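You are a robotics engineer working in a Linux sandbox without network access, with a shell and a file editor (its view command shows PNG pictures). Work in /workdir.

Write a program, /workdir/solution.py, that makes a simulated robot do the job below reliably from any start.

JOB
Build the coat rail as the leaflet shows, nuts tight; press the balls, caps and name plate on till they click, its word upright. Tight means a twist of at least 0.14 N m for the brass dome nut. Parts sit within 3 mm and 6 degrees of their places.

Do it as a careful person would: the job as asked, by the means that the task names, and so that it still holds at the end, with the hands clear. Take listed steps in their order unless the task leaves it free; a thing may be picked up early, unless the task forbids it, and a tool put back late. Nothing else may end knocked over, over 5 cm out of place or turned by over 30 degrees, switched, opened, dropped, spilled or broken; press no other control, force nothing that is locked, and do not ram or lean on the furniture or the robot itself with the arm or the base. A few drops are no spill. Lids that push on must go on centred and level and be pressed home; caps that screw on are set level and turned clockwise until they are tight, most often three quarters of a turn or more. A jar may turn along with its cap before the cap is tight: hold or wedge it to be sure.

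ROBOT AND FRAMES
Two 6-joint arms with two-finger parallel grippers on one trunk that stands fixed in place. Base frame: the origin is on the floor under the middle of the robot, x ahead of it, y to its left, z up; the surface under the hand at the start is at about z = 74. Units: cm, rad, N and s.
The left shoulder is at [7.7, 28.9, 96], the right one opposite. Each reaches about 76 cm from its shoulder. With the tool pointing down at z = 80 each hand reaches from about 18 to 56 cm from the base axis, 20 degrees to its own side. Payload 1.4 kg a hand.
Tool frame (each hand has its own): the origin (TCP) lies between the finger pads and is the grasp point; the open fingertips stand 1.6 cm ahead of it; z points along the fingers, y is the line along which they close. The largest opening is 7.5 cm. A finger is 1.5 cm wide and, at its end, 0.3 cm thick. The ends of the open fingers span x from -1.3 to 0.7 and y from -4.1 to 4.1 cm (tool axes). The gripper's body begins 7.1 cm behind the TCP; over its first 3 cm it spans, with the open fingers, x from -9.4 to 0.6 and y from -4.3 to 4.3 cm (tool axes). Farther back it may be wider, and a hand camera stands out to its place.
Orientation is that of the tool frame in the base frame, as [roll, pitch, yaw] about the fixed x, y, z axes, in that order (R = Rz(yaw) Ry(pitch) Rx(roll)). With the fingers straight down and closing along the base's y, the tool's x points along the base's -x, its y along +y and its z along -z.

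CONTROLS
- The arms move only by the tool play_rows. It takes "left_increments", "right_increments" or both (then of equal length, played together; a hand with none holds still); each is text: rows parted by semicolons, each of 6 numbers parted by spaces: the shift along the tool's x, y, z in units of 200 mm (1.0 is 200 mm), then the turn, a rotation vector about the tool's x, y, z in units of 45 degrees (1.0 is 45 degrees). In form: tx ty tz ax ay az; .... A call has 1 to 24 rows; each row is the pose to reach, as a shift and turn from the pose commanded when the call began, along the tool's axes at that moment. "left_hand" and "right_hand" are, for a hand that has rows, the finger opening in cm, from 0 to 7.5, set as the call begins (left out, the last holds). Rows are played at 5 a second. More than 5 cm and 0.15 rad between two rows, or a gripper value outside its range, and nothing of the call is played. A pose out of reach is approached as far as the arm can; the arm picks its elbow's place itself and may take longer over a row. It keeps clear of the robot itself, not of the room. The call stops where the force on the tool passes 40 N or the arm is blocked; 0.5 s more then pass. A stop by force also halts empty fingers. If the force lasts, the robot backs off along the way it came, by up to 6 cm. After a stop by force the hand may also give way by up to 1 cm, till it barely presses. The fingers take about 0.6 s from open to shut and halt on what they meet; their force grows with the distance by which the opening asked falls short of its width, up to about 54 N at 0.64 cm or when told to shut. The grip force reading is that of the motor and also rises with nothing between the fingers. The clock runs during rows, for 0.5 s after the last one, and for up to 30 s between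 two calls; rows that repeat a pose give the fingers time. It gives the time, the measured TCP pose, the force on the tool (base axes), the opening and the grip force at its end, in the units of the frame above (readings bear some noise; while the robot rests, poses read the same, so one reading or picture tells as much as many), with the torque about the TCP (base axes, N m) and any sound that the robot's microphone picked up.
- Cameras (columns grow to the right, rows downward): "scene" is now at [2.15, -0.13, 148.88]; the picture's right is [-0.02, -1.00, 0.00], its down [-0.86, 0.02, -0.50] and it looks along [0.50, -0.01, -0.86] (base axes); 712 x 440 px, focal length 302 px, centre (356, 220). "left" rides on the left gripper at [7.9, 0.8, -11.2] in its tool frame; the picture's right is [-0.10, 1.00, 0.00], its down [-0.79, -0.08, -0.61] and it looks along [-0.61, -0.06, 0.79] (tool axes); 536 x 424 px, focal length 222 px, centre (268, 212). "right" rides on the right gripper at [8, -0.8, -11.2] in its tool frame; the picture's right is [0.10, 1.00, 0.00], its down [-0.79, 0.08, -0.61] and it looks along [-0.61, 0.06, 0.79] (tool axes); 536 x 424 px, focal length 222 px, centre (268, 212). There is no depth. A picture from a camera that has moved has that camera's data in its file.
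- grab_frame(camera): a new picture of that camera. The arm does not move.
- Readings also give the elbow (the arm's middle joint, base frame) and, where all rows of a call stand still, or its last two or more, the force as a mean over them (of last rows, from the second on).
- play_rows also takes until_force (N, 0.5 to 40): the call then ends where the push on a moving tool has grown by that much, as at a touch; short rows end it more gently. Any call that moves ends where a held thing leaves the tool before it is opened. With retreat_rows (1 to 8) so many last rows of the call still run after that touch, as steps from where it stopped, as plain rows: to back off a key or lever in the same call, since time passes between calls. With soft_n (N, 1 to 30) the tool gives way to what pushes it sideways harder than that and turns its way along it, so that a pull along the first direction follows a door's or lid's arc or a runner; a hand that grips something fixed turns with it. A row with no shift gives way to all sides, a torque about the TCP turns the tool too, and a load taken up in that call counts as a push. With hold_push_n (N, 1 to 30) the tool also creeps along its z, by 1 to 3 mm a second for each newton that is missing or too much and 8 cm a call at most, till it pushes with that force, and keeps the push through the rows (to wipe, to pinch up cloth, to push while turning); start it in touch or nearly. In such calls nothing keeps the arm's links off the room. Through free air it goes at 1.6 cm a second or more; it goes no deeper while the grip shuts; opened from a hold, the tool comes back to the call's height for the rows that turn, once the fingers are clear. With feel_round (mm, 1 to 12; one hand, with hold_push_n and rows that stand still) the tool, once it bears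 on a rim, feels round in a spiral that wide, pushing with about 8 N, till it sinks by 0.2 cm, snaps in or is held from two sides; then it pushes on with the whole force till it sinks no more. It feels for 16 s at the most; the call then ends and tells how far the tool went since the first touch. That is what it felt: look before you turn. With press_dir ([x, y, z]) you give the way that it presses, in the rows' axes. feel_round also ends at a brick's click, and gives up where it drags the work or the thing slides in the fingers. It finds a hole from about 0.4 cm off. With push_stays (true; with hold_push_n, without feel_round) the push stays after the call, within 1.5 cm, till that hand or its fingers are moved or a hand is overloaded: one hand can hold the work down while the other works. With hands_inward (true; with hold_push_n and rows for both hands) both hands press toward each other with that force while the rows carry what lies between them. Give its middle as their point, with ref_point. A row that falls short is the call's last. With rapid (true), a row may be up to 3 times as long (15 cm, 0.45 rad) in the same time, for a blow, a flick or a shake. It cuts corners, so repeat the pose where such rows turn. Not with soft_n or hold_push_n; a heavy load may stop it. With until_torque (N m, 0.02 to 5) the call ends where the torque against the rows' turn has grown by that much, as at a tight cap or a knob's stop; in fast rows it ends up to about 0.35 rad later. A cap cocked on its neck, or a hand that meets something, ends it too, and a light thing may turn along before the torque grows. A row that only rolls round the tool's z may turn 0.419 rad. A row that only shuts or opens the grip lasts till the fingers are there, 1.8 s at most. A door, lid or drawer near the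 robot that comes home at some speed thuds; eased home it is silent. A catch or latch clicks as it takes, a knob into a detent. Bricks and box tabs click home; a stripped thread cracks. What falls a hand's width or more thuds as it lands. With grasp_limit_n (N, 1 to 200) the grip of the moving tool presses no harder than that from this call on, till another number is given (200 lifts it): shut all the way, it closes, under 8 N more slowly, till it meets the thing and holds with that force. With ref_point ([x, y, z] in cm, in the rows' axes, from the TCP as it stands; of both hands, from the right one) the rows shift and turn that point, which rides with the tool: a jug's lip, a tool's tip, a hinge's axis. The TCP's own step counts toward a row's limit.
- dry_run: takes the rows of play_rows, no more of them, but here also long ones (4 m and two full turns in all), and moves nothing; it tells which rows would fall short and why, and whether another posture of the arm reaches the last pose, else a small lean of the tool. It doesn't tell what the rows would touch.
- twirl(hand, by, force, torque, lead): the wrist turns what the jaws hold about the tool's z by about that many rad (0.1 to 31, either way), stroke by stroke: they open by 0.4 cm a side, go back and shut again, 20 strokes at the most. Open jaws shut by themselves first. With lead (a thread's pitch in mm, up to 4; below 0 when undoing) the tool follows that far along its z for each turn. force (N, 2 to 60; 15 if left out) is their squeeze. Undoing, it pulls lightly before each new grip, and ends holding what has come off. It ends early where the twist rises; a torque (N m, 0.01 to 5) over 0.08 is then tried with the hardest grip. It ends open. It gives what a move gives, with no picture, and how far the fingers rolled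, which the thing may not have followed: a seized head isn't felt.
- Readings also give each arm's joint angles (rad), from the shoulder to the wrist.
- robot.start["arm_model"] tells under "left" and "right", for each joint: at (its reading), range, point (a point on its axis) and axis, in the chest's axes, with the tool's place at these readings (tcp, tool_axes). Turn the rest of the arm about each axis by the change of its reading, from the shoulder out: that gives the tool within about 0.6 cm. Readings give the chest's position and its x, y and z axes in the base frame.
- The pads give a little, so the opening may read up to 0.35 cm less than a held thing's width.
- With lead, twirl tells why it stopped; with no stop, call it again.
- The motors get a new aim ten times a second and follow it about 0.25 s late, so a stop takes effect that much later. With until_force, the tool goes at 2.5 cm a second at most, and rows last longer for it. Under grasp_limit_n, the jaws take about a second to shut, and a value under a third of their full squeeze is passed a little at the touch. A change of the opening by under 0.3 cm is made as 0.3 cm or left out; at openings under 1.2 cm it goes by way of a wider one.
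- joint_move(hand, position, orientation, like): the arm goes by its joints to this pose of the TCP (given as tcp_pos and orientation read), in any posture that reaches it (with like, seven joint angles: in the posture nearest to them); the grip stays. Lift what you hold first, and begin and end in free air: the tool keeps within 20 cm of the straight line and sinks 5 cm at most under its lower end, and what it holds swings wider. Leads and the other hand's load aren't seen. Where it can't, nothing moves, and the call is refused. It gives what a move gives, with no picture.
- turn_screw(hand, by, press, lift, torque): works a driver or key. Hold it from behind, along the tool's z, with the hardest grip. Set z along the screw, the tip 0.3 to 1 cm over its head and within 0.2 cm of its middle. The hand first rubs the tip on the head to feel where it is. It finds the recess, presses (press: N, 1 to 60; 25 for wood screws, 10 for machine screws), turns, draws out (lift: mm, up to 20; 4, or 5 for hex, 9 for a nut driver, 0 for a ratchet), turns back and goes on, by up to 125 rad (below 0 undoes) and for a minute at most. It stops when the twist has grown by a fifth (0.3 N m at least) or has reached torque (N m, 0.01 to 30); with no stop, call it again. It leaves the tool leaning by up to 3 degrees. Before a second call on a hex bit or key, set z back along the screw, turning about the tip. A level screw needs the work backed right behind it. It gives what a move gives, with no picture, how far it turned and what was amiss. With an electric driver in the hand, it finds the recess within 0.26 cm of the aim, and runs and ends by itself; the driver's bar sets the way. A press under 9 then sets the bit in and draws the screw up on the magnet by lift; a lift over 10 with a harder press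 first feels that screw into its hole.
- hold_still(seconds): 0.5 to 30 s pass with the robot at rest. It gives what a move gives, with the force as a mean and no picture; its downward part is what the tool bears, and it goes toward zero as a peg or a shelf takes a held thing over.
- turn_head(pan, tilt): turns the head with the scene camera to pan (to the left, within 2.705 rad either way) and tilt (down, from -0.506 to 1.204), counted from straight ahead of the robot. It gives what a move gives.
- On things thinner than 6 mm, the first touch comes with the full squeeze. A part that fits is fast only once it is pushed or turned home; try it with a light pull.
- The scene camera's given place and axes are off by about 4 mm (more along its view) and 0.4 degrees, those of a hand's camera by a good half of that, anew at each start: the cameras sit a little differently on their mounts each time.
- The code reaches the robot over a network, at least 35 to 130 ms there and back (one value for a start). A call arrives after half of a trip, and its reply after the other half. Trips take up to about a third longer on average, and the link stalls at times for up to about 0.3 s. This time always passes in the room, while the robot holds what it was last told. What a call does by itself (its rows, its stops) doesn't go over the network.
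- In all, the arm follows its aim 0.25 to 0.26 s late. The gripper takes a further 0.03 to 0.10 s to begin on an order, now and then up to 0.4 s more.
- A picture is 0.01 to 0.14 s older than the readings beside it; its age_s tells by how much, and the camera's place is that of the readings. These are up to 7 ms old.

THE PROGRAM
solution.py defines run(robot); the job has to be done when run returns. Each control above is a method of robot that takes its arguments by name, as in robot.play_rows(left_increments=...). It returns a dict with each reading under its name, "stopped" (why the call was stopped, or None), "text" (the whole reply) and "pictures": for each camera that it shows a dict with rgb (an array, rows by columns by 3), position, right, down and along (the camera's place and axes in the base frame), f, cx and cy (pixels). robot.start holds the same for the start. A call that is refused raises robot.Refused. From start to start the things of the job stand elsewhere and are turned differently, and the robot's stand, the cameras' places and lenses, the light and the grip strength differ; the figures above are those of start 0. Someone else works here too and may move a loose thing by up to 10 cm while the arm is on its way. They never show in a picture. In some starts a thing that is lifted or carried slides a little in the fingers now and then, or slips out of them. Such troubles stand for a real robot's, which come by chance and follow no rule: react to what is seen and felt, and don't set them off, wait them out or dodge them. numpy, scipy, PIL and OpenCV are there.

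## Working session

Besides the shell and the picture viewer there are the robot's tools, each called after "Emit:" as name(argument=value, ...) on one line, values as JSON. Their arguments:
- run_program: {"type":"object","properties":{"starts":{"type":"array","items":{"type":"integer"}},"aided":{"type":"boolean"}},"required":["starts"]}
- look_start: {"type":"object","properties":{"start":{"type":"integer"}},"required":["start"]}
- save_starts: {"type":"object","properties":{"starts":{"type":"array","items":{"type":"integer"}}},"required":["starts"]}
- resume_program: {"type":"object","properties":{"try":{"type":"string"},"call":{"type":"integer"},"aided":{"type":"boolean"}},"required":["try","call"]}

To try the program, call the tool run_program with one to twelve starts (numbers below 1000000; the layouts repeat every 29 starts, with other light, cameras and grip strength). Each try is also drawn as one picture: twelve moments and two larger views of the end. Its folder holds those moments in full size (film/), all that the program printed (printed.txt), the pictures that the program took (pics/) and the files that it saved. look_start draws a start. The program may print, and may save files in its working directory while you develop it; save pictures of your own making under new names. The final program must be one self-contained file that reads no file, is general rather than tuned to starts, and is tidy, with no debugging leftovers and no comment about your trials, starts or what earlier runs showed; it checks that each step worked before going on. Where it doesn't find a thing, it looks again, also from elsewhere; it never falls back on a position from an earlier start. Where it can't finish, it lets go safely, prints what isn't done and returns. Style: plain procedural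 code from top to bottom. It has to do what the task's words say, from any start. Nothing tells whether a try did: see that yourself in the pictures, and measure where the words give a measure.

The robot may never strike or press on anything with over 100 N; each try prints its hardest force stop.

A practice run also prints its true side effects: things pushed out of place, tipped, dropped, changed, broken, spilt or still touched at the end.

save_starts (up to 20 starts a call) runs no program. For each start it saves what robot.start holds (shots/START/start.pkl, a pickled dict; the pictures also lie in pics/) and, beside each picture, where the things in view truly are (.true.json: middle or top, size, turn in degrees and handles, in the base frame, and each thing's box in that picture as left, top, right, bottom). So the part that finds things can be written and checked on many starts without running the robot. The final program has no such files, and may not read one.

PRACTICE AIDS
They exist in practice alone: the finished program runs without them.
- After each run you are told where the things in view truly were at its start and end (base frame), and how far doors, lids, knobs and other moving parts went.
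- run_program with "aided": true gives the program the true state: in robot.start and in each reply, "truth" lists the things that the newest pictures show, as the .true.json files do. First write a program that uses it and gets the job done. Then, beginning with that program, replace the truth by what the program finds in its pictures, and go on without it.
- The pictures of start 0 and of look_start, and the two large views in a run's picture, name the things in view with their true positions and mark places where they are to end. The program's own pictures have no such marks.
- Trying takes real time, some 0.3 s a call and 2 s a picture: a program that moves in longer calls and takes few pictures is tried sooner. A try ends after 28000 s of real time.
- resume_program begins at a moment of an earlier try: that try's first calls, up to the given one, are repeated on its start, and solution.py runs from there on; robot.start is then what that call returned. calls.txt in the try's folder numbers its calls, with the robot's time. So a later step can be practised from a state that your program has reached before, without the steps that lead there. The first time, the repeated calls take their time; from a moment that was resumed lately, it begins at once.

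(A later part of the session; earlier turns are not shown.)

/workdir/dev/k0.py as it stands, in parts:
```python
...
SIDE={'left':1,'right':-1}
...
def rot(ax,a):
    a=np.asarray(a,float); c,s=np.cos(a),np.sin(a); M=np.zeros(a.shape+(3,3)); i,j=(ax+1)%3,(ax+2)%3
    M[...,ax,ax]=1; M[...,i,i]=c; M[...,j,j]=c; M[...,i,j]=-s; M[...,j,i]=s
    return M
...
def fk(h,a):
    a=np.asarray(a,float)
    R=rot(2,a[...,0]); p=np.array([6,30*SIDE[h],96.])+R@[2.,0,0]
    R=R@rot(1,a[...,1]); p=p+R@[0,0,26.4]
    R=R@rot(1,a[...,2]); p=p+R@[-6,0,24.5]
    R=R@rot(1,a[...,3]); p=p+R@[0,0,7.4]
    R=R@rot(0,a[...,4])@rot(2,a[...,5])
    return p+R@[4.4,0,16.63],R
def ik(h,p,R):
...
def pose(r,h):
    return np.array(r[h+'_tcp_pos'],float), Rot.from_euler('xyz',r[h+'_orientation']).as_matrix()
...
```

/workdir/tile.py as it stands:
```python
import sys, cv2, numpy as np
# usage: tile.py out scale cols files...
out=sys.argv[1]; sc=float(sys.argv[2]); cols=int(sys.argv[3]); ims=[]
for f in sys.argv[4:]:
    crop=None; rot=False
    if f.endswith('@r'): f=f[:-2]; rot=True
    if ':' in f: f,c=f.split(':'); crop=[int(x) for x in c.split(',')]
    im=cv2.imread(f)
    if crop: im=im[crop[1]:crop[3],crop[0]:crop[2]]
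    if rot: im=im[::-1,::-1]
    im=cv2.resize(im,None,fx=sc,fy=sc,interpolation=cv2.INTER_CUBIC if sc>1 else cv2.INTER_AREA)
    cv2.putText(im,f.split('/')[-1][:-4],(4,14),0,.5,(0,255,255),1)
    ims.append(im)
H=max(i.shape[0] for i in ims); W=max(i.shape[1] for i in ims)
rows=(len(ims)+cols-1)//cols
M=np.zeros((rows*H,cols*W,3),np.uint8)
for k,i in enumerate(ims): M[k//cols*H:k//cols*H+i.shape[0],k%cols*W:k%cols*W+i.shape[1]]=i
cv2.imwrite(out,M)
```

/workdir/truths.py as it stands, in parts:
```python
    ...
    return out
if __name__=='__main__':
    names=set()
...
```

```bash
cd /workdir; sed -n '1,22p' runs/006_start0/log.txt; grep -v lag runs/006_*/log.txt | head -5; P=runs/006_start0/pics; L=($(ls $P/*left.png)); python3 tile.py v/a.png 1 3 ${L[3]} ${L[9]} ${L[15]} ${L[22]} ${L[30]} ${L[40]}
```

```text
left lag [-0.005 -0.001 -0.006  0.01  -0.002 -0.006] [ 0.02 -0.11  0.2 ] [0.7, 0.1, 0.3]
right lag [-0.     0.011 -0.017  0.003 -0.002  0.002] [ 0.21 -0.29  0.1 ] [-1.2, 0.5, -1.2]
left lag [-0.002 -0.01   0.002  0.012 -0.001 -0.004] [-0.16 -0.08  0.28] [-0.9, -0.6, 0.3]
left lag [-0.006 -0.011  0.008 -0.006 -0.004 -0.007] [-0.01 -0.19  0.14] [-0.4, -0.3, -0.1]
left lag [-0.002  0.007 -0.013  0.009 -0.003  0.001] [ 0.12 -0.03  0.11] [0.5, -0.3, -0.1]
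left lag [ 0.001 -0.     0.001 -0.004  0.003 -0.001] [ 0.1  -0.02  0.05] [0.2, -0.4, 0.2]
left lag [-0.009 -0.012  0.003  0.007 -0.004 -0.009] [-0.22 -0.29  0.27] [-2.0, 0.2, -0.1]
left lag [-0.002 -0.002  0.002 -0.002  0.002  0.   ] [ 0.04 -0.07 -0.03] [-1.1, -0.9, 0.0]
left lag [-0.003  0.004 -0.014  0.006 -0.003 -0.004] [ 0.26 -0.09  0.12] [1.1, -0.5, 0.7]
left lag [ 0.002 -0.002 -0.002  0.009  0.005  0.01 ] [-0.19 -0.09  0.06] [1.0, 1.3, 1.0]
left lag [-0.001 -0.    -0.003  0.008  0.002 -0.001] [-0.03 -0.07  0.05] [0.8, -0.1, 0.1]
left lag [-0.003 -0.002  0.002 -0.005 -0.001 -0.002] [-0.02 -0.03 -0.04] [-1.3, -0.1, 0.5]
left lag [-0.004  0.001 -0.    -0.003 -0.003 -0.   ] [-0.02 -0.1  -0.04] [-0.2, 1.3, 0.0]
left lag [ 0.005 -0.004  0.007 -0.003  0.004  0.009] [-0.07  0.18 -0.01] [0.9, 0.2, 0.1]
left lag [-0.002 -0.     0.002  0.001 -0.001  0.003] [-0.05  0.   -0.04] [-0.2, 0.5, -0.5]
left lag [-0.006  0.    -0.013  0.008  0.001 -0.008] [-0.03 -0.3   0.28] [1.5, 0.2, 0.2]
left lag [ 0.003  0.    -0.003  0.002  0.005 -0.003] [ 0.01  0.05 -0.02] [0.7, -0.6, 0.2]
left lag [-0.005 -0.007  0.001  0.01   0.     0.006] [-0.22 -0.04  0.09] [-0.5, 0.2, -0.3]
left lag [ 0.    -0.005 -0.002  0.005 -0.005 -0.007] [0.05 0.06 0.23] [-0.1, -0.6, 0.4]
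left lag [-0.004 -0.01   0.018 -0.01  -0.005  0.004] [-0.19  0.12 -0.01] [-1.2, 0.4, 0.7]
left lag [-0.002  0.005 -0.012  0.008  0.001  0.003] [ 0.07 -0.16  0.11] [0.3, -0.5, 0.0]
left lag [-0.003  0.003 -0.007  0.008  0.    -0.007] [-0.02 -0.11  0.01] [0.2, 0.1, -0.1]
```

View /workdir/v/a.png

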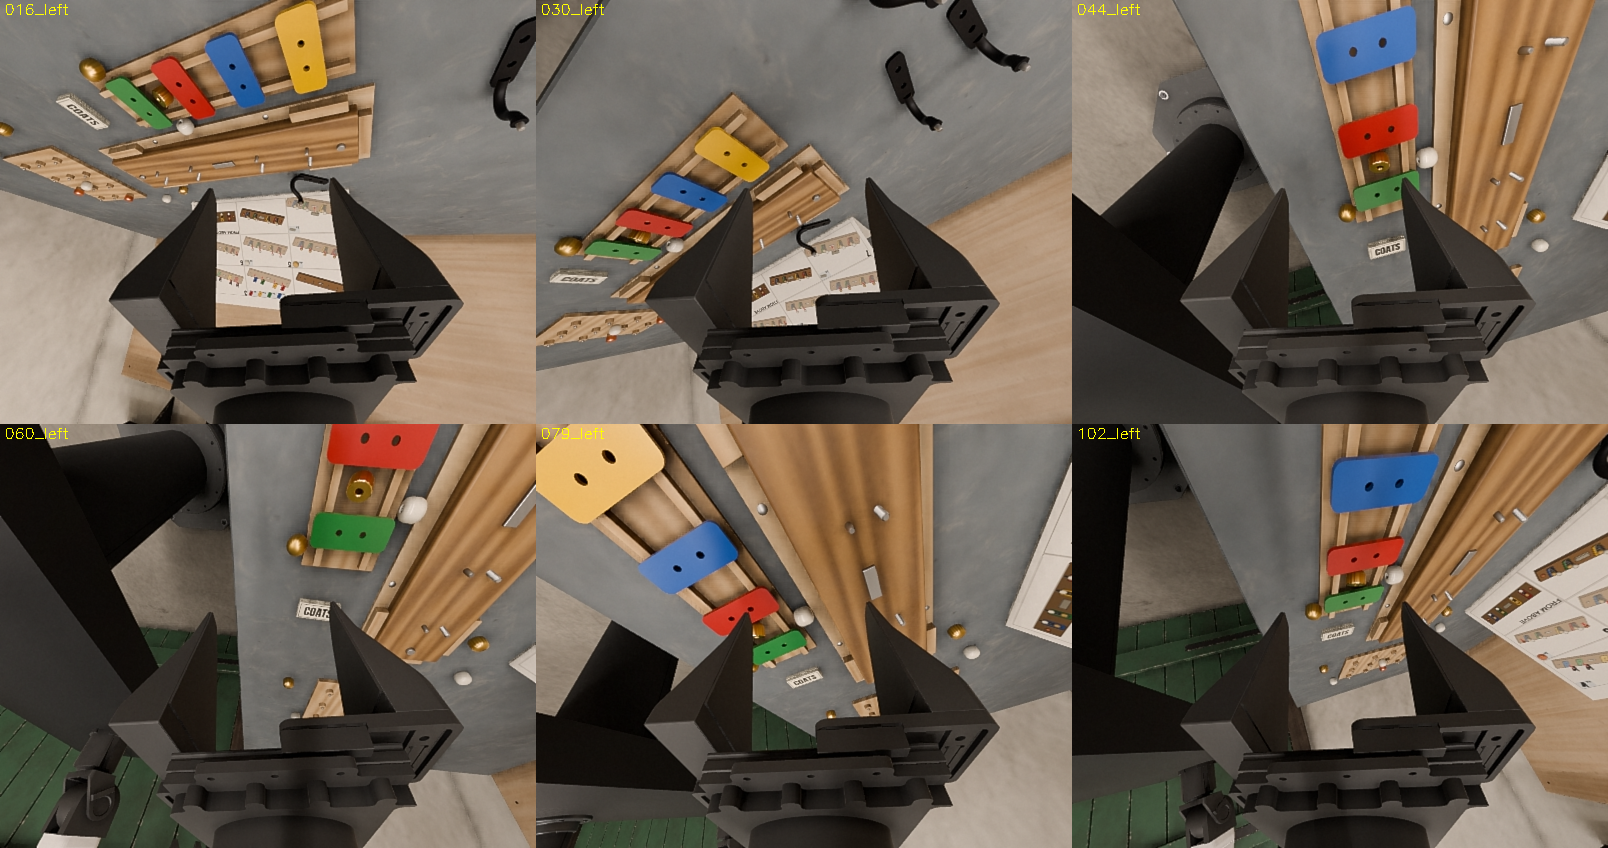

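```bash
cd /workdir/dev; cat > sfm.py <<'E'
from k0 import *
import scipy.sparse as sp, scipy.sparse.linalg as spl
from scipy.spatial import cKDTree
np.set_printoptions(precision=3,suppress=True,linewidth=170)
def camof(pic): return np.array(pic['position'],float),Rot.from_matrix(np.c_[pic['right'],pic['down'],pic['along']]).as_matrix()
def gripmask(log,c):
    ims=np.array([cv2.cvtColor(l['pic']['rgb'],cv2.COLOR_RGB2GRAY) for l in log if l['cam']==c])
    m=(np.percentile(ims,85,axis=0)<95).astype(np.uint8); m[:170]=0
    m=cv2.morphologyEx(m,cv2.MORPH_CLOSE,np.ones((9,9),np.uint8))
    return cv2.dilate(m,np.ones((9,9),np.uint8))==0
sift=cv2.SIFT_create(contrastThreshold=0.008,edgeThreshold=8)
def feats(pic,mask,res=0.08,z=75.):
    c,R=camof(pic); K=np.array([[pic['f'],0,pic['cx']-.5],[0,pic['f'],pic['cy']-.5],[0,0,1]])
    x0,y0=(25,-50); W,H=int(55/res),int(115/res)
    A=np.array([[res,0,x0-c[0]],[0,res,y0-c[1]],[0,0,z-c[2]]]); Hm=K@R.T@A
    g=cv2.cvtColor(pic['rgb'],cv2.COLOR_RGB2GRAY)
    o=cv2.warpPerspective(g,Hm,(W,H),flags=cv2.INTER_CUBIC|cv2.WARP_INVERSE_MAP)
    m=cv2.warpPerspective(mask.astype(np.uint8),Hm,(W,H),flags=cv2.INTER_NEAREST|cv2.WARP_INVERSE_MAP)
    X,Y=np.meshgrid(np.arange(W),np.arange(H)); d=np.stack([X*res+x0-c[0],Y*res+y0-c[1],0*X+z-c[2]],-1)
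    m=m*((d@R[:,2])>0)*(np.hypot(d[...,0],d[...,1])<2.0*(c[2]-z)); m=cv2.erode(m.astype(np.uint8),np.ones((11,11),np.uint8))
    kp=sift.detect(o,m); kp=list({k.pt:k for k in kp if 2.5<k.size<25}.values())
    for k in kp: k.angle=0
    kp=sorted(kp,key=lambda k:-k.response)[:1200]
    if not kp: return np.zeros((0,2)),np.zeros((0,2)),np.zeros((0,128),np.float32)
    kp,D=sift.compute(o,kp); P=np.array([k.pt for k in kp])-.25
    uv=np.c_[P,np.ones(len(P))]@Hm.T; uv=uv[:,:2]/uv[:,2:]
    D=np.sqrt(D/D.sum(1,keepdims=True))
    return (uv-K[:2,2])/pic['f'],P*res+[x0,y0],D
def tracks(F):
    par={}
    def find(a):
        while par.setdefault(a,a)!=a: a=par[a]
        return a
    for i in range(len(F)):
        for j in range(i):
            if min(len(F[i][0]),len(F[j][0]))<10: continue
            S=F[i][2]@F[j][2].T; S[np.linalg.norm(F[i][1][:,None]-F[j][1],axis=2)>5]=0
            b=S.argmax(1); a=np.arange(len(b)); s=S[a,b]; mut=S.argmax(0)[b]==a; S[a,b]=0
            ok=mut&(s>.9)&((1-s)<.6*(1-S.max(1)))
            if ok.sum()<12: continue
            a,b=a[ok],b[ok]
            E,inl=cv2.findEssentialMat(F[i][0][a],F[j][0][b],np.eye(3),cv2.USAC_ACCURATE,.999,1./222)
            if inl is None or inl.sum()<10: continue
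            for x,y in zip(a[inl[:,0]>0],b[inl[:,0]>0]): par[find((i,x))]=find((j,y))
    T={}
    for a in list(par): T.setdefault(find(a),[]).append(a)
    return [t for t in T.values() if len(t)>=3 and len(set(a[0] for a in t))==len(t)]
def skew(v):
    M=np.zeros(v.shape+(3,)); M[...,0,1]=-v[...,2];M[...,0,2]=v[...,1];M[...,1,0]=v[...,2];M[...,1,2]=-v[...,0];M[...,2,0]=-v[...,1];M[...,2,1]=v[...,0]; return M
def ba(C0,R0,fs,ci,pi,uv,X):
    C=C0.copy();R=R0.copy();n=len(C);m=len(X)
    for it in range(30):
        d=X[pi]-C[ci]; Y=np.einsum('nji,nj->ni',R[ci],d); r=(Y[:,:2]/Y[:,2:]-uv)*fs[ci,None]
        Jp=np.zeros((len(r),2,3)); Jp[:,0,0]=Jp[:,1,1]=1; Jp[:,:,2]=-Y[:,:2]/Y[:,2:]; Jp*=(fs[ci]/Y[:,2])[:,None,None]; JX=Jp@R[ci].transpose(0,2,1)
        e=np.linalg.norm(r,axis=1); w=1/np.sqrt(1+(e/max(.5,10*.6**it))**2)/.4
        J=np.concatenate([-JX,JX@skew(d),JX],2)*w[:,None,None]
        cols=np.c_[ci[:,None]*6+np.arange(6),6*n+pi[:,None]*3+np.arange(3)]
        J=sp.csr_matrix((J.ravel(),(np.repeat(np.arange(2*len(r)),9),np.repeat(cols,2,0).ravel())),(2*len(r),6*n+3*m))
        pw=np.r_[np.tile([1,1,1,400,400,400.],n),np.full(3*m,1e-3)]; pr=np.r_[np.c_[C-C0,Rot.from_matrix(R@R0.transpose(0,2,1)).as_rotvec()].ravel(),np.zeros(3*m)]
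        H=(J.T@J+sp.diags(pw)).tocsr(); g=J.T@(r*w[:,None]).ravel()+pw*pr
        A=H[:6*n,:6*n].toarray();B=H[:6*n,6*n:];D=H[6*n:,6*n:].tobsr((3,3)); D.data=np.linalg.inv(D.data)
        dc=-np.linalg.solve(A-(B@D@B.T).toarray(),g[:6*n]-B@(D@g[6*n:])); dx=-D@(g[6*n:]+B.T@dc)
        dc=dc.reshape(-1,6); C=C+dc[:,:3]; R=Rot.from_rotvec(dc[:,3:]).as_matrix()@R; X=X+dx.reshape(-1,3)
    return C,R,X,e
if __name__=='__main__':
  for run in sys.argv[1:]:
    log=pickle.load(open(f'/workdir/runs/{run}/log.pkl','rb'))
    M={c:gripmask(log,c) for c in SIDE}; M['scene']=np.ones((440,712),bool)
    t=time.time(); F=[feats(l['pic'],M[l['cam']]) for l in log]; print('feat',time.time()-t,[len(f[0]) for f in F][:20])
    T=tracks(F); print('tracks',len(T),time.time()-t)
    ci=np.array([a[0] for t in T for a in t]); pi=np.array([k for k,t in enumerate(T) for a in t]); uv=np.array([F[a[0]][0][a[1]] for t in T for a in t])
    X=np.array([np.r_[np.mean([F[a[0]][1][a[1]] for a in t],0),75] for t in T])
    C0=np.array([camof(l['pic'])[0] for l in log]); R0=np.array([camof(l['pic'])[1] for l in log]); fs=np.array([l['pic']['f'] for l in log])
    C,R,X,e=ba(C0,R0,fs,ci,pi,uv,X)
    cnt=np.bincount(ci[e<1],minlength=len(log)); print('err',np.percentile(e,[50,75,90]),cnt)
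    pickle.dump(dict(C=C,R=R,X=X,C0=C0,R0=R0,cnt=cnt,ci=ci,pi=pi,uv=uv,e=e,M=M),open(f'/workdir/runs/{run}/sfm.pkl','wb'))
    for h in SIDE:
        k=[i for i,l in enumerate(log) if l['cam']==h and cnt[i]>15]
        d=np.c_[(C-C0)[k],np.degrees(Rot.from_matrix((R@R0.transpose(0,2,1))[k]).as_rotvec())]; print(h,d.mean(0),d.std(0))
E
time python3 sfm.py 006_start0 006_start29 006_start58 006_start87
```

```text
feat 43.0274875164032 [1200, 1200, 1200, 235, 611, 771, 680, 450, 523, 513, 405, 464, 531, 430, 470, 589, 743, 414, 723, 412]
tracks 1953 81.98187708854675
err [0.335 0.828 1.964] [334 284 285  56 175 182 160 123 146 174  83 120 106 100 134  93 144  74 169  96  69 148  98  95 118 119 128 131  84  84  62 124  44  79  94  86 121 129  88 108 106 180
  47 144 117 203 155 120  28  74  59  74  45  66  87 100  47  63 114  85  81 130  71  92  60  86 116 101  68  90  75  81  82  97 111 122 133 116 150 113 118 124 106 160
  44 124  97  80  83 123 105  81  81]
left [ 0.381 -0.022 -0.276  1.365  1.945 -0.229] [0.16  0.166 0.19  0.863 0.461 0.199]
right [-0.445  0.007  0.219  0.63  -2.732  2.418] [0.384 0.263 0.284 1.028 0.678 0.2  ]
feat 41.67091464996338 [1200, 1200, 1200, 210, 613, 654, 609, 404, 464, 406, 357, 390, 515, 412, 381, 565, 619, 363, 586, 350]
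tracks 2149 148.25347423553467
err [0.383 1.059 2.619] [269 240 254  55 176 169 149  98 134 118  84 120 118 101 120 101 123  61 149  81  57 147  85 102  88 101 105 104  61  56  50  88  43  82  74  76  93 126  89 118 109 148
  54 138 106 181 137 112  24  85  66  67  29  67  82 112  50  60 112  75  79 137  83 107  89  88 115 101  59  94  63 101  72 128 118 125 143 114 143 113  94 123  87 136
  42 124 105  76  65 127 109 104  76]
left [ 0.468  0.039 -0.046  0.846  2.023 -0.095] [0.244 0.301 0.188 0.94  0.467 0.191]
right [-0.532 -0.068  0.021  0.012 -2.632  2.536] [0.365 0.179 0.314 0.942 0.672 0.19 ]
feat 43.77083373069763 [1200, 1200, 1200, 237, 574, 617, 559, 402, 517, 488, 323, 387, 543, 456, 430, 540, 638, 378, 601, 397]
tracks 1996 93.09194779396057
err [0.34  0.881 2.208] [264 203 216  55 164 126 137  92 116 121  73 116  98  89 102  88 107  67 119  77  47  95  68  78  76  96 107  97  79  66  42  69  37  63  89  69  70  97  69  90  79 128
  45 121 101 145 123  91  36 107  96  89  53  89 104 139  51  87 150 120  82 167 126 125  84 102 122 130  75  93  82  91  82  95 157 169 141 147 186 119 124 124 139 215
  77 184 128 105 111 182 135 101  96]
left [ 0.291  0.099 -0.154  1.325  2.079 -0.438] [0.209 0.217 0.202 1.008 0.499 0.196]
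right [-0.389 -0.121  0.181  0.221 -2.759  2.187] [0.53  0.354 0.328 0.99  0.649 0.159]
feat 49.69561052322388 [1200, 1200, 1200, 509, 1200, 1200, 1200, 1081, 1200, 856, 897, 941, 1112, 1077, 861, 1200, 1200, 907, 1200, 862]
tracks 2481 244.94010734558105
err [0.407 1.149 3.025] [262 242 253  54 152 172 171 110 116 126  96 144 124 122 157 123 146 103 163 105  76 161  94 117 107 128 146 150 108  84  48 127  55  86  92 101 102 143  93 118 137 162
  44 166  84 185 124 127  17  80  61  59  32  54  91  93  32  65  93  64  57 132  78 103  57  78  96  90  48  91  65  86  73  92  91 105 137  92 135 102  78 113  76 133
  50 105  94  79  68 106  90  85  62]
left [ 0.327  0.072 -0.062  0.946  1.977 -0.376] [0.271 0.336 0.214 0.936 0.49  0.192]
right [-0.422 -0.087  0.018 -0.005 -2.869  2.224] [0.443 0.343 0.372 1.079 0.66  0.181]
real	9m39.355s
user	15m47.169s
sys	0m37.438s
```

```bash
cd /workdir/dev; cat > fit.py <<'E'
from sfm import *
from scipy.optimize import least_squares
def grav(h,a):
    t2=a[:,1];t3=t2+a[:,2];t4=t3+a[:,3]
    p,R=fk(h,a); f=np.c_[np.cos(a[:,0]),np.sin(a[:,0]),0*t2]
    com=R@[0,0,8.]
    r5=np.einsum('ni,ni->n',com,f)
    g4=(7.4*np.sin(t4)*1.0+r5*.9)
    x3=24.5*np.sin(t3)-6*np.cos(t3)
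    g3=g4+x3*1.9; g2=g3+26.4*np.sin(t2)*3
    ax5=rot(2,a[:,0])@rot(1,t4)@[1.,0,0]
    g5=np.einsum('ni,ni->n',np.cross(com,[0,0,-1.]),ax5)*.9
    g6=np.einsum('ni,ni->n',np.cross(R@[1.,0,0],[0,0,-1.]),R[:,:,2])
    return np.c_[0*t2,g2,g3,g4,g5,g6]*.0981
for run in sys.argv[1:]:
    log=pickle.load(open(f'/workdir/runs/{run}/log.pkl','rb')); s=pickle.load(open(f'/workdir/runs/{run}/sfm.pkl','rb'))
    for h in SIDE:
        k=[i for i,l in enumerate(log) if l['cam']==h]
        p=np.array([pose(log[i]['read'],h)[0] for i in k]); R=np.array([pose(log[i]['read'],h)[1] for i in k]); a=ik(h,p,R)[0]
        mc=np.einsum('nji,nj->ni',R,s['C0'][k]-p); mR=Rot.from_matrix(R.transpose(0,2,1)@s['R0'][k])
        print(run,h,'mount',mc.mean(0),mc.std(0),mR.as_rotvec().mean(0),mR.as_rotvec().std(0)); mc=mc.mean(0); mR=mR.mean().as_matrix()
        G=grav(h,a); sg=np.sign(np.diff(a,axis=0,prepend=a[:1])); good=s['cnt'][k]>50
        for name,use in(('off',[]),('off+grav',[0]),('+sgn g',[0,1]),('+dir',[0,2]),('+gain',[0,3]),('all',[0,1,2,3])):
            B=np.array([G,np.tanh(G*20),sg,a-a.mean(0)])[use]
            def res(x):
                aa=a+x[:6]+(B*x[19:].reshape(-1,1,6)).sum(0); p,R=fk(h,aa); C=p+R@(mc+x[6:9]); Rc=R@mR@Rot.from_rotvec(x[9:12]).as_matrix()
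                W=Rot.from_rotvec(x[15:18]).as_matrix(); Ct=(s['C'][k]-[45,0,75])@W.T*(1+x[18])+[45,0,75]+x[12:15]
                return np.r_[((C-Ct)[good]/.04).ravel(),(Rot.from_matrix(Rc@(W@s['R'][k]).transpose(0,2,1)).as_rotvec()[good]/.002).ravel(),x[6:9]/.2,x[9:12]/.004,x[12:15]/.3,x[15:19]/.005,x[19:]/.03]
            o=least_squares(res,np.zeros(19+6*len(use)),loss='soft_l1'); r=o.fun; n=good.sum()*3
            print('  %-9s pos %.3f rot %.3f'%(name,np.sqrt(np.mean(r[:n]**2))*.04,np.degrees(np.sqrt(np.mean(r[n:2*n]**2))*.002)),np.degrees(o.x[:6]).round(2),o.x[6:9].round(2),np.degrees(o.x[19:]).round(2) if name in('all','off+grav') else '')
E
export OMP_NUM_THREADS=1 OPENBLAS_NUM_THREADS=1; time python3 fit.py 006_start0 006_start58
```

```text
006_start0 left mount [  7.948   0.887 -11.161] [0.101 0.046 0.039] [-0.497 -0.549  1.601] [0.001 0.001 0.001]
  off       pos 0.054 rot 0.161 [ 0.13  0.82  0.26  1.72 -0.59  0.48] [-0.14 -0.38  0.26] 
  off+grav  pos 0.051 rot 0.100 [ 0.11  0.26  0.06  1.92 -0.61  0.47] [-0.15 -0.39  0.41] [0.   0.04 0.02 0.55 0.99 0.68]
  +sgn g    pos 0.051 rot 0.094 [ 0.1   0.34 -0.01  1.84 -0.58  0.47] [-0.15 -0.38  0.41] 
  +dir      pos 0.048 rot 0.087 [ 0.1   0.27 -0.02  1.97 -0.62  0.48] [-0.16 -0.38  0.4 ] 
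  +gain     pos 0.051 rot 0.099 [ 0.1  -0.09  0.57  1.82 -0.61  0.47] [-0.17 -0.39  0.37] 
  all       pos 0.047 rot 0.077 [ 0.09 -0.2   0.41  1.9  -0.59  0.48] [-0.18 -0.38  0.37] [ 0.    0.1  -0.03  0.24  0.26 -0.22  0.   -0.    0.    0.17  0.06  0.07 -0.06 -0.02 -0.01 -0.03 -0.03 -0.04 -0.03 -0.6  -0.2  -0.12 -0.13  0.02]
006_start0 right mount [  7.927  -0.849 -11.27 ] [0.078 0.036 0.028] [-0.532 -0.484  1.415] [0.001 0.001 0.001]
  off       pos 0.050 rot 0.169 [ 0.15  0.32  0.61 -4.18 -0.96 -2.18] [ 0.12 -0.01 -0.28] 
  off+grav  pos 0.045 rot 0.103 [ 0.17 -0.15  0.49 -4.01 -0.92 -2.18] [ 0.12 -0.01 -0.11] [0.   0.04 0.02 0.62 1.02 0.96]
  +sgn g    pos 0.044 rot 0.098 [ 0.17 -0.15  0.47 -4.01 -0.91 -2.18] [ 0.12 -0.01 -0.1 ] 
  +dir      pos 0.042 rot 0.094 [ 0.15 -0.15  0.58 -3.94 -0.91 -2.2 ] [ 0.11 -0.01 -0.16] 
  +gain     pos 0.044 rot 0.098 [ 0.17  0.89 -0.19 -4.14 -0.93 -2.18] [ 0.11 -0.01 -0.08] 
  all       pos 0.041 rot 0.085 [ 0.17  0.49  0.17 -4.06 -0.91 -2.19] [ 0.1  -0.   -0.14] [ 0.   -0.02  0.09  0.35 -0.12 -0.09 -0.   -0.    0.    0.1   0.02  0.1  -0.06 -0.03 -0.01 -0.01 -0.03 -0.03 -0.06  0.41  0.02  0.12 -0.65  0.05]
006_start58 left mount [  7.898   0.881 -11.147] [0.087 0.071 0.034] [-0.496 -0.547  1.601] [0.001 0.001 0.001]
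  off       pos 0.058 rot 0.159 [ 0.06  0.71  0.52  1.55 -0.59  0.58] [-0.16 -0.55  0.15] 
  off+grav  pos 0.053 rot 0.100 [ 0.03  0.12  0.11  1.81 -0.63  0.57] [-0.17 -0.55  0.29] [0.   0.05 0.05 0.59 0.97 1.16]
  +sgn g    pos 0.052 rot 0.095 [ 0.03  0.17  0.03  1.76 -0.6   0.58] [-0.17 -0.55  0.3 ] 
  +dir      pos 0.050 rot 0.091 [ 0.04  0.1   0.25  1.87 -0.63  0.58] [-0.17 -0.56  0.27] 
  +gain     pos 0.053 rot 0.098 [ 0.02  0.13  0.41  1.68 -0.64  0.58] [-0.19 -0.56  0.27] 
  all       pos 0.049 rot 0.083 [ 0.03  0.24  0.23  1.78 -0.61  0.59] [-0.18 -0.56  0.27] [-0.    0.03  0.05  0.28  0.07 -0.29  0.   -0.    0.    0.14  0.06  0.1  -0.06 -0.04 -0.01  0.   -0.03 -0.01  0.    0.05 -0.16 -0.16 -0.28 -0.  ]
006_start58 right mount [  7.954  -0.846 -11.273] [0.071 0.05  0.028] [-0.534 -0.483  1.415] [0.001 0.001 0.001]
  off       pos 0.050 rot 0.170 [ 0.08  0.29  0.71 -4.21 -0.92 -2.22] [ 0.04 -0.28 -0.19] 
  off+grav  pos 0.046 rot 0.094 [ 0.12 -0.23  0.76 -3.99 -0.88 -2.18] [ 0.04 -0.29 -0.04] [ 0.    0.04 -0.02  0.62  1.13  0.47]
  +sgn g    pos 0.046 rot 0.091 [ 0.12 -0.24  0.71 -3.98 -0.88 -2.17] [ 0.04 -0.29 -0.04] 
  +dir      pos 0.043 rot 0.089 [ 0.12 -0.18  0.69 -3.96 -0.87 -2.18] [ 0.02 -0.28 -0.07] 
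  +gain     pos 0.046 rot 0.093 [ 0.14 -0.84  1.33 -4.04 -0.87 -2.16] [ 0.03 -0.29 -0.09] 
  all       pos 0.042 rot 0.087 [ 0.12 -1.15  1.46 -3.91 -0.86 -2.17] [ 0.01 -0.28 -0.12] [ 0.    0.15 -0.18  0.47  0.24 -0.25 -0.   -0.    0.    0.09  0.05  0.04 -0.07 -0.03 -0.01  0.   -0.04  0.01  0.02 -0.74 -0.1   0.02 -0.25 -0.  ]
real	0m7.154s
user	0m6.784s
sys	0m0.231s
```

```bash
cd /workdir/dev; export OMP_NUM_THREADS=1 OPENBLAS_NUM_THREADS=1; python3 - <<'E'
from sfm import *
for run in ['006_start0','006_start29','006_start58','006_start87']:
    log=pickle.load(open(f'/workdir/runs/{run}/log.pkl','rb')); s=pickle.load(open(f'/workdir/runs/{run}/sfm.pkl','rb'))
    for h in SIDE:
        k=[i for i,l in enumerate(log) if l['cam']==h]
        p=np.array([pose(log[i]['read'],h)[0] for i in k]); R=np.array([pose(log[i]['read'],h)[1] for i in k])
        A=np.concatenate([R,np.tile(np.eye(3),(len(k),1,1))],2).reshape(-1,6); b=(s['C0'][k]-p).ravel()
        x=np.linalg.lstsq(A,b,rcond=None)[0]; print(run,h,x,(A@x-b).std())
    print('scene',np.c_[(s['C']-s['C0'])[:3],np.degrees(Rot.from_matrix((s['R']@s['R0'].transpose(0,2,1))[:3]).as_rotvec())])
    ims=[np.median(np.array([l['pic']['rgb'] for l in log if l['cam']==h]),axis=0).astype(np.uint8) for h in SIDE]
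    cv2.imwrite(f'/workdir/v/med_{run[9:]}.png',np.hstack(ims)[:,:,::-1])
E
cd ..; python3 tile.py v/a.png 1.4 1 v/med_0.png:0,150,1072,424 v/med_58.png:0,150,1072,424
```

```text
006_start0 left [  7.956   0.775 -11.212   0.153   0.066  -0.022] 0.016368090617005608
006_start0 right [  7.953  -0.78  -11.221   0.027  -0.107   0.051] 0.020231832410422042
scene [[ 0.922  0.291  0.806 -1.152  0.795  0.071]
 [ 0.908  0.139  0.804 -0.997  0.454  0.104]
 [ 1.048  0.256  0.975 -1.114  1.14   0.204]]
006_start29 left [  7.948   0.782 -11.218  -0.175  -0.024  -0.033] 0.018658009689440706
006_start29 right [  7.953  -0.78  -11.209   0.014   0.119   0.073] 0.018671960940774123
scene [[ 0.927  0.349  0.355 -0.292  1.034  1.09 ]
 [ 1.054  0.452  0.391 -0.58   1.248  1.071]
 [ 0.902  0.512  0.377 -0.194  0.863  0.987]]
006_start58 left [  7.95    0.784 -11.214   0.17    0.     -0.025] 0.016497274384353527
006_start58 right [  7.948  -0.771 -11.201  -0.023  -0.114   0.067] 0.018493107320270506
scene [[ 1.57   0.283 -0.398 -0.732  1.223 -0.195]
 [ 1.561  0.56  -0.405 -0.864  1.061 -0.18 ]
 [ 1.301  0.114 -0.397 -0.626  1.333 -0.148]]
006_start87 left [  7.952   0.779 -11.19    0.104   0.104   0.001] 0.01585946715013831
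006_start87 right [  7.946  -0.78  -11.202   0.045  -0.077   0.061] 0.01982859265436694
scene [[ 1.384  0.27   0.653 -0.62   0.638 -0.366]
 [ 1.49   0.308  0.654 -0.563  0.717 -0.353]
 [ 1.422  0.112  0.647 -0.644  0.65  -0.361]]
```

View /workdir/v/a.png

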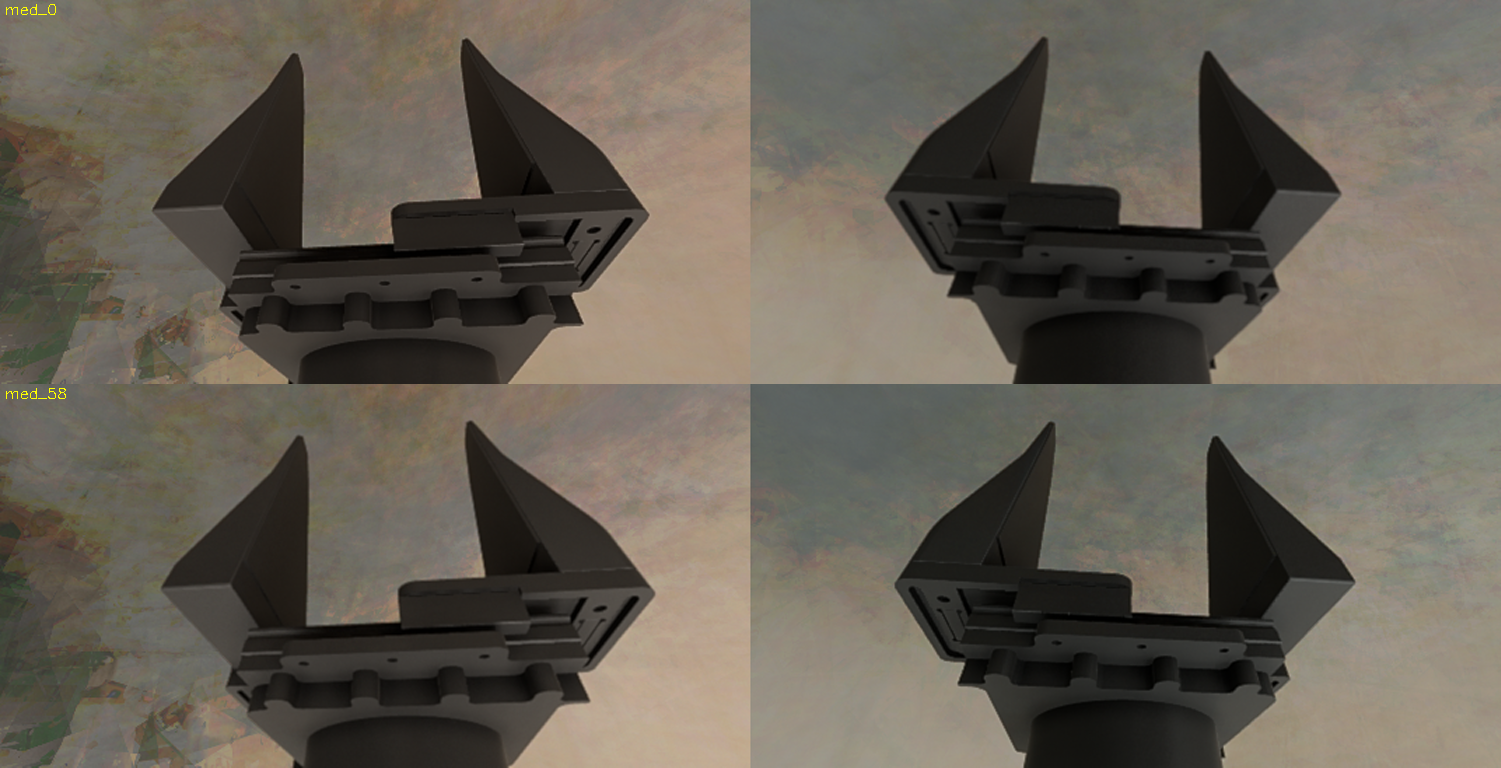

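```bash
cd /workdir
cd dev; cat > pba.py <<'E'
from sfm import *
MOUNT={'left':(np.array([7.95,.78,-11.21]),Rot.from_rotvec([-.4965,-.548,1.6012]).as_matrix()),'right':(np.array([7.95,-.78,-11.21]),Rot.from_rotvec([-.533,-.4838,1.415]).as_matrix())}
def grav(a):
    t2=a[...,1];t3=t2+a[...,2];t4=t3+a[...,3]
    R=rot(1,t4)@rot(0,a[...,4])@rot(2,a[...,5]); z=R[...,:,2]
    g4=7.4*np.sin(t4)+7.2*z[...,0]
    g3=g4+1.9*(24.5*np.sin(t3)-6*np.cos(t3)); g2=g3+79*np.sin(t2)
    g5=-7.2*z[...,1]*np.cos(t4); g6=R[...,2,1]*-1
    return np.stack([0*t2,g2,g3,g4,g5,g6],-1)*.0981
def solve(log,s,keep,verbose=True):
    idx=[i for i in keep]; n=len(idx); remap=-np.ones(len(log),int); remap[idx]=range(n)
    m=(remap[s['ci']]>=0)&(s['e']<2); cnt=np.bincount(s['pi'][m],minlength=len(s['X'])); m&=cnt[s['pi']]>=3
    ci=remap[s['ci'][m]]; u,pi=np.unique(s['pi'][m],return_inverse=True); uv=s['uv'][m]; X=s['X'][u].copy(); fs=np.array([log[i]['pic']['f'] for i in idx])
    hs=[log[i]['cam'] for i in idx]; A=np.zeros((n,6)); D=np.zeros((n,6))
    for k,i in enumerate(idx):
        if hs[k]!='scene':
            A[k]=ik(hs[k],*pose(log[i]['read'],hs[k]))[0]; D[k]=np.sign(A[k]-ik(hs[k],*pose(log[i-1]['read'],hs[k]))[0])
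    G=grav(A); isl=np.array([h=='left' for h in hs]); isr=np.array([h=='right' for h in hs]); iss=~(isl|isr)
    # globals: left 12, right 12, grav 6, tanh 6, dir 6, z0
    NG=43
    def cams(x):
        C=np.zeros((n,3));R=np.zeros((n,3,3)); d=x[NG:].reshape(n,6)
        for h,mk,o in(('left',isl,0),('right',isr,12)):
            p,Rt=fk(h,A[mk]+x[o:o+6]+G[mk]*x[24:30]+np.tanh(20*G[mk])*x[30:36]+D[mk]*x[36:42]+d[mk])
            C[mk]=p+Rt@(MOUNT[h][0]+x[o+6:o+9])+[0,0,x[42]]; R[mk]=Rt@MOUNT[h][1]@Rot.from_rotvec(x[o+9:o+12]).as_matrix()
        if iss.any(): C[iss]=s['C0'][idx][iss]+d[iss,:3]; R[iss]=Rot.from_rotvec(d[iss,3:]).as_matrix()@s['R0'][idx][iss]
        return C,R
    sig=np.r_[np.tile([.02,.02,.02,.06,.06,.06,.2,.2,.2,.004,.004,.004],2),np.full(18,.02),.3,np.concatenate([[.5,.5,.5,.008,.008,.008] if h=='scene' else [.0007,.0005,.0007,.0012,.0012,.0012] for h in hs])]
    x=np.zeros(NG+6*n); lens=np.zeros(2); flat=np.zeros(len(X),bool)
    for it in range(22):
        C,R=cams(x); Gm=np.zeros((n,6,len(x)))
        for j in range(NG+6):
            y=x.copy(); sel=j if j<NG else np.arange(j,len(x),6); y[sel]+=1e-5; C2,R2=cams(y); dd=np.c_[C2-C,Rot.from_matrix(R2@R.transpose(0,2,1)).as_rotvec()]/1e-5
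            if j<NG: Gm[:,:,j]=dd
            else: Gm[np.arange(n),:,sel]=dd
        Gm=Gm.reshape(6*n,-1)
        d=X[pi]-C[ci]; Y=np.einsum('nji,nj->ni',R[ci],d); q=Y[:,:2]/Y[:,2:]; r=(q-uv)*fs[ci,None]
        Jl=np.stack([uv,uv*(uv**2).sum(1)[:,None]],2)*(fs[ci]*~iss[ci])[:,None,None]; r=r+Jl@lens
        Jp=np.zeros((len(r),2,3)); Jp[:,0,0]=Jp[:,1,1]=1; Jp[:,:,2]=-q; Jp*=(fs[ci]/Y[:,2])[:,None,None]; JX=Jp@R[ci].transpose(0,2,1)
        e=np.linalg.norm(r,axis=1); w=1/np.sqrt(1+(e/max(.4,20*.5**it))**2)/.3
        J=np.concatenate([-JX,JX@skew(d),Jl,JX],2)*w[:,None,None]; N=6*n+2
        cols=np.c_[ci[:,None]*6+np.arange(6),np.tile([6*n,6*n+1],(len(ci),1)),N+pi[:,None]*3+np.arange(3)]
        J=sp.csr_matrix((J.ravel(),(np.repeat(np.arange(2*len(r)),11),np.repeat(cols,2,0).ravel())),(2*len(r),N+3*len(X)))
        pw=np.full((len(X),3),1e-3); pr=np.zeros((len(X),3))
        if it>8:
            tab=(X[:,1]>36)|(X[:,0]<34)|((X[:,1]<-13)&(X[:,0]<38))|((X[:,0]<44)&(X[:,1]<-5)); pw[tab,2]=1/(.1**2+(X[tab,2]-74)**2*4); pr[tab,2]=X[tab,2]-74
        pw=np.r_[np.zeros(N),pw.ravel()]; pr=np.r_[np.zeros(N),pr.ravel()]
        H=(J.T@J+sp.diags(pw)).tocsr(); g=J.T@(r*w[:,None]).ravel()+pw*pr
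        B=H[:N,N:];Dm=H[N:,N:].tobsr((3,3)); Dm.data=np.linalg.inv(Dm.data)
        Sm=H[:N,:N].toarray()-(B@Dm@B.T).toarray(); gs=g[:N]-B@(Dm@g[N:])
        G2=np.zeros((N,len(x)+2)); G2[:6*n,:-2]=Gm; G2[-2:,-2:]=np.eye(2); P=np.r_[1/sig**2,LW,LW]
        dx=-np.linalg.solve(G2.T@Sm@G2+np.diag(P),G2.T@gs+P*np.r_[x,lens]); x=x+dx[:-2]; lens+=dx[-2:]
        X=X-(Dm@(g[N:]+B.T@(G2@dx))).reshape(-1,3)
    C,R=cams(x); d=x[NG:].reshape(n,6)
    if verbose:
        for o in(0,12): print(' off',np.degrees(x[o:o+6]),'mount',x[o+6:o+9],np.degrees(x[o+9:o+12]))
        print(' grav',np.degrees(x[24:30]),'tanh',np.degrees(x[30:36]),'dir',np.degrees(x[36:42]),'z0 %.3f'%x[42],'lens',lens*100,'resid',np.degrees(d[~iss].std(0)),'e',np.median(e).round(3))
        print(' scene',d[iss][:,:3].mean(0),np.degrees(d[iss][:,3:].mean(0)))
    return x,C,R,X
LW=1e2
if __name__=='__main__':
  for run in sys.argv[1:]:
    log=pickle.load(open(f'/workdir/runs/{run}/log.pkl','rb')); s=pickle.load(open(f'/workdir/runs/{run}/sfm.pkl','rb'))
    for LW in(1e2,1e10):
        x,C,R,X=solve(log,s,range(len(log)))
    pickle.dump((x,C,R,X),open(f'/workdir/runs/{run}/pba.pkl','wb'))
E
export OMP_NUM_THREADS=1 OPENBLAS_NUM_THREADS=1; time python3 pba.py 006_start0 006_start29 006_start58 006_start87
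```

```text
 off [ 1.952  0.328 -0.101  1.581 -0.663  0.498] mount [-0.129 -0.257  0.482] [-0.105  0.07   0.146]
 off [ 2.046 -0.182  0.11  -3.795 -0.863 -2.221] mount [ 0.071 -0.07  -0.253] [-0.135  0.073  0.068]
 grav [ 0.     0.041  0.085  0.339  0.573 -0.677] tanh [0.    0.146 0.009 0.101 0.064 0.065] dir [-0.06  -0.03  -0.014 -0.002 -0.036 -0.028] z0 0.454 lens [0.138 0.057] resid [0.052 0.019 0.023 0.043 0.05  0.05 ] e 0.29
 scene [ 1.036 -0.134  0.559] [-0.725  0.813  1.981]
 off [ 1.959  0.336 -0.089  1.578 -0.69   0.495] mount [-0.142 -0.258  0.491] [-0.12   0.066  0.143]
 off [ 2.04  -0.177  0.123 -3.811 -0.848 -2.219] mount [ 0.056 -0.068 -0.246] [-0.139  0.074  0.068]
 grav [ 0.     0.039  0.076  0.32   0.546 -0.695] tanh [0.    0.158 0.034 0.102 0.063 0.059] dir [-0.059 -0.031 -0.014 -0.001 -0.036 -0.027] z0 0.441 lens [0. 0.] resid [0.052 0.019 0.023 0.044 0.051 0.05 ] e 0.292
 scene [ 0.961 -0.138  0.587] [-0.722  0.773  1.985]
 off [ 1.953  0.267  0.026  1.622 -0.605  0.624] mount [ 0.202 -0.021 -0.058] [ 0.022 -0.044 -0.019]
 off [ 2.051 -0.153  0.072 -3.635 -0.872 -2.098] mount [0.313 0.068 0.001] [ 0.097  0.042 -0.011]
 grav [ 0.     0.048  0.043  0.389  0.875 -0.146] tanh [0.    0.114 0.098 0.096 0.027 0.033] dir [-0.061 -0.032 -0.013  0.    -0.035 -0.029] z0 0.334 lens [0.264 0.118] resid [0.049 0.018 0.02  0.046 0.058 0.047] e 0.309
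 scene [0.94  0.036 0.467] [0.385 1.175 2.695]
 off [ 1.968  0.277  0.061  1.616 -0.653  0.612] mount [ 0.18  -0.023 -0.041] [-0.012 -0.048 -0.022]
 off [ 2.044 -0.134  0.094 -3.666 -0.843 -2.098] mount [0.288 0.074 0.012] [ 0.087  0.041 -0.013]
 grav [ 0.     0.043  0.022  0.359  0.811 -0.186] tanh [0.    0.144 0.155 0.096 0.025 0.024] dir [-0.06  -0.032 -0.012  0.002 -0.034 -0.027] z0 0.302 lens [0. 0.] resid [0.05  0.018 0.021 0.047 0.059 0.045] e 0.311
 scene [0.813 0.022 0.516] [0.39  1.107 2.717]
 off [ 1.941  0.287 -0.004  1.517 -0.665  0.508] mount [-0.184 -0.417  0.354] [ 0.162 -0.124  0.052]
 off [ 2.065 -0.114  0.118 -3.865 -0.843 -2.259] mount [ 0.038 -0.337 -0.167] [-0.05  -0.194 -0.043]
 grav [ 0.     0.041  0.058  0.423  0.831 -0.638] tanh [0.    0.173 0.114 0.1   0.046 0.07 ] dir [-0.062 -0.027 -0.007  0.022 -0.026 -0.009] z0 0.521 lens [0.168 0.08 ] resid [0.054 0.02  0.021 0.045 0.055 0.053] e 0.287
 scene [ 1.676 -0.281 -0.795] [-0.295  1.289  1.809]
 off [ 1.945  0.293  0.008  1.525 -0.699  0.502] mount [-0.199 -0.419  0.364] [ 0.143 -0.127  0.05 ]
 off [ 2.051 -0.117  0.142 -3.88  -0.825 -2.257] mount [ 0.021 -0.336 -0.159] [-0.055 -0.193 -0.042]
 grav [ 0.     0.039  0.045  0.402  0.787 -0.649] tanh [0.    0.176 0.15  0.1   0.046 0.063] dir [-0.061 -0.027 -0.007  0.022 -0.025 -0.008] z0 0.502 lens [0. 0.] resid [0.055 0.02  0.022 0.046 0.056 0.049] e 0.287
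 scene [ 1.595 -0.287 -0.746] [-0.294  1.249  1.815]
 off [ 1.951  0.267 -0.049  1.642 -0.683  0.463] mount [ 0.382  0.007 -0.125] [0.066 0.004 0.012]
 off [ 2.069 -0.142  0.135 -3.757 -0.831 -2.324] mount [-0.082 -0.201  0.007] [-0.275 -0.01   0.053]
 grav [ 0.     0.047  0.045  0.438  1.074 -0.358] tanh [0.    0.125 0.085 0.083 0.005 0.082] dir [-0.057 -0.019  0.004  0.017 -0.038 -0.031] z0 0.394 lens [0.236 0.091] resid [0.048 0.016 0.022 0.047 0.053 0.054] e 0.322
 scene [ 1.454 -0.371  0.823] [0.145 0.831 1.679]
 off [ 1.955  0.279 -0.03   1.633 -0.715  0.458] mount [ 0.355  0.005 -0.111] [0.048 0.001 0.01 ]
 off [ 2.062 -0.139  0.171 -3.796 -0.812 -2.325] mount [-0.109 -0.197  0.016] [-0.28  -0.015  0.048]
 grav [ 0.     0.043  0.03   0.413  1.009 -0.368] tanh [0.    0.141 0.141 0.084 0.004 0.074] dir [-0.056 -0.021  0.002  0.021 -0.038 -0.03 ] z0 0.365 lens [0. 0.] resid [0.048 0.016 0.023 0.048 0.053 0.052] e 0.321
 scene [ 1.341 -0.383  0.85 ] [0.149 0.765 1.688]
real	0m23.542s
user	0m22.917s
sys	0m0.516s
```

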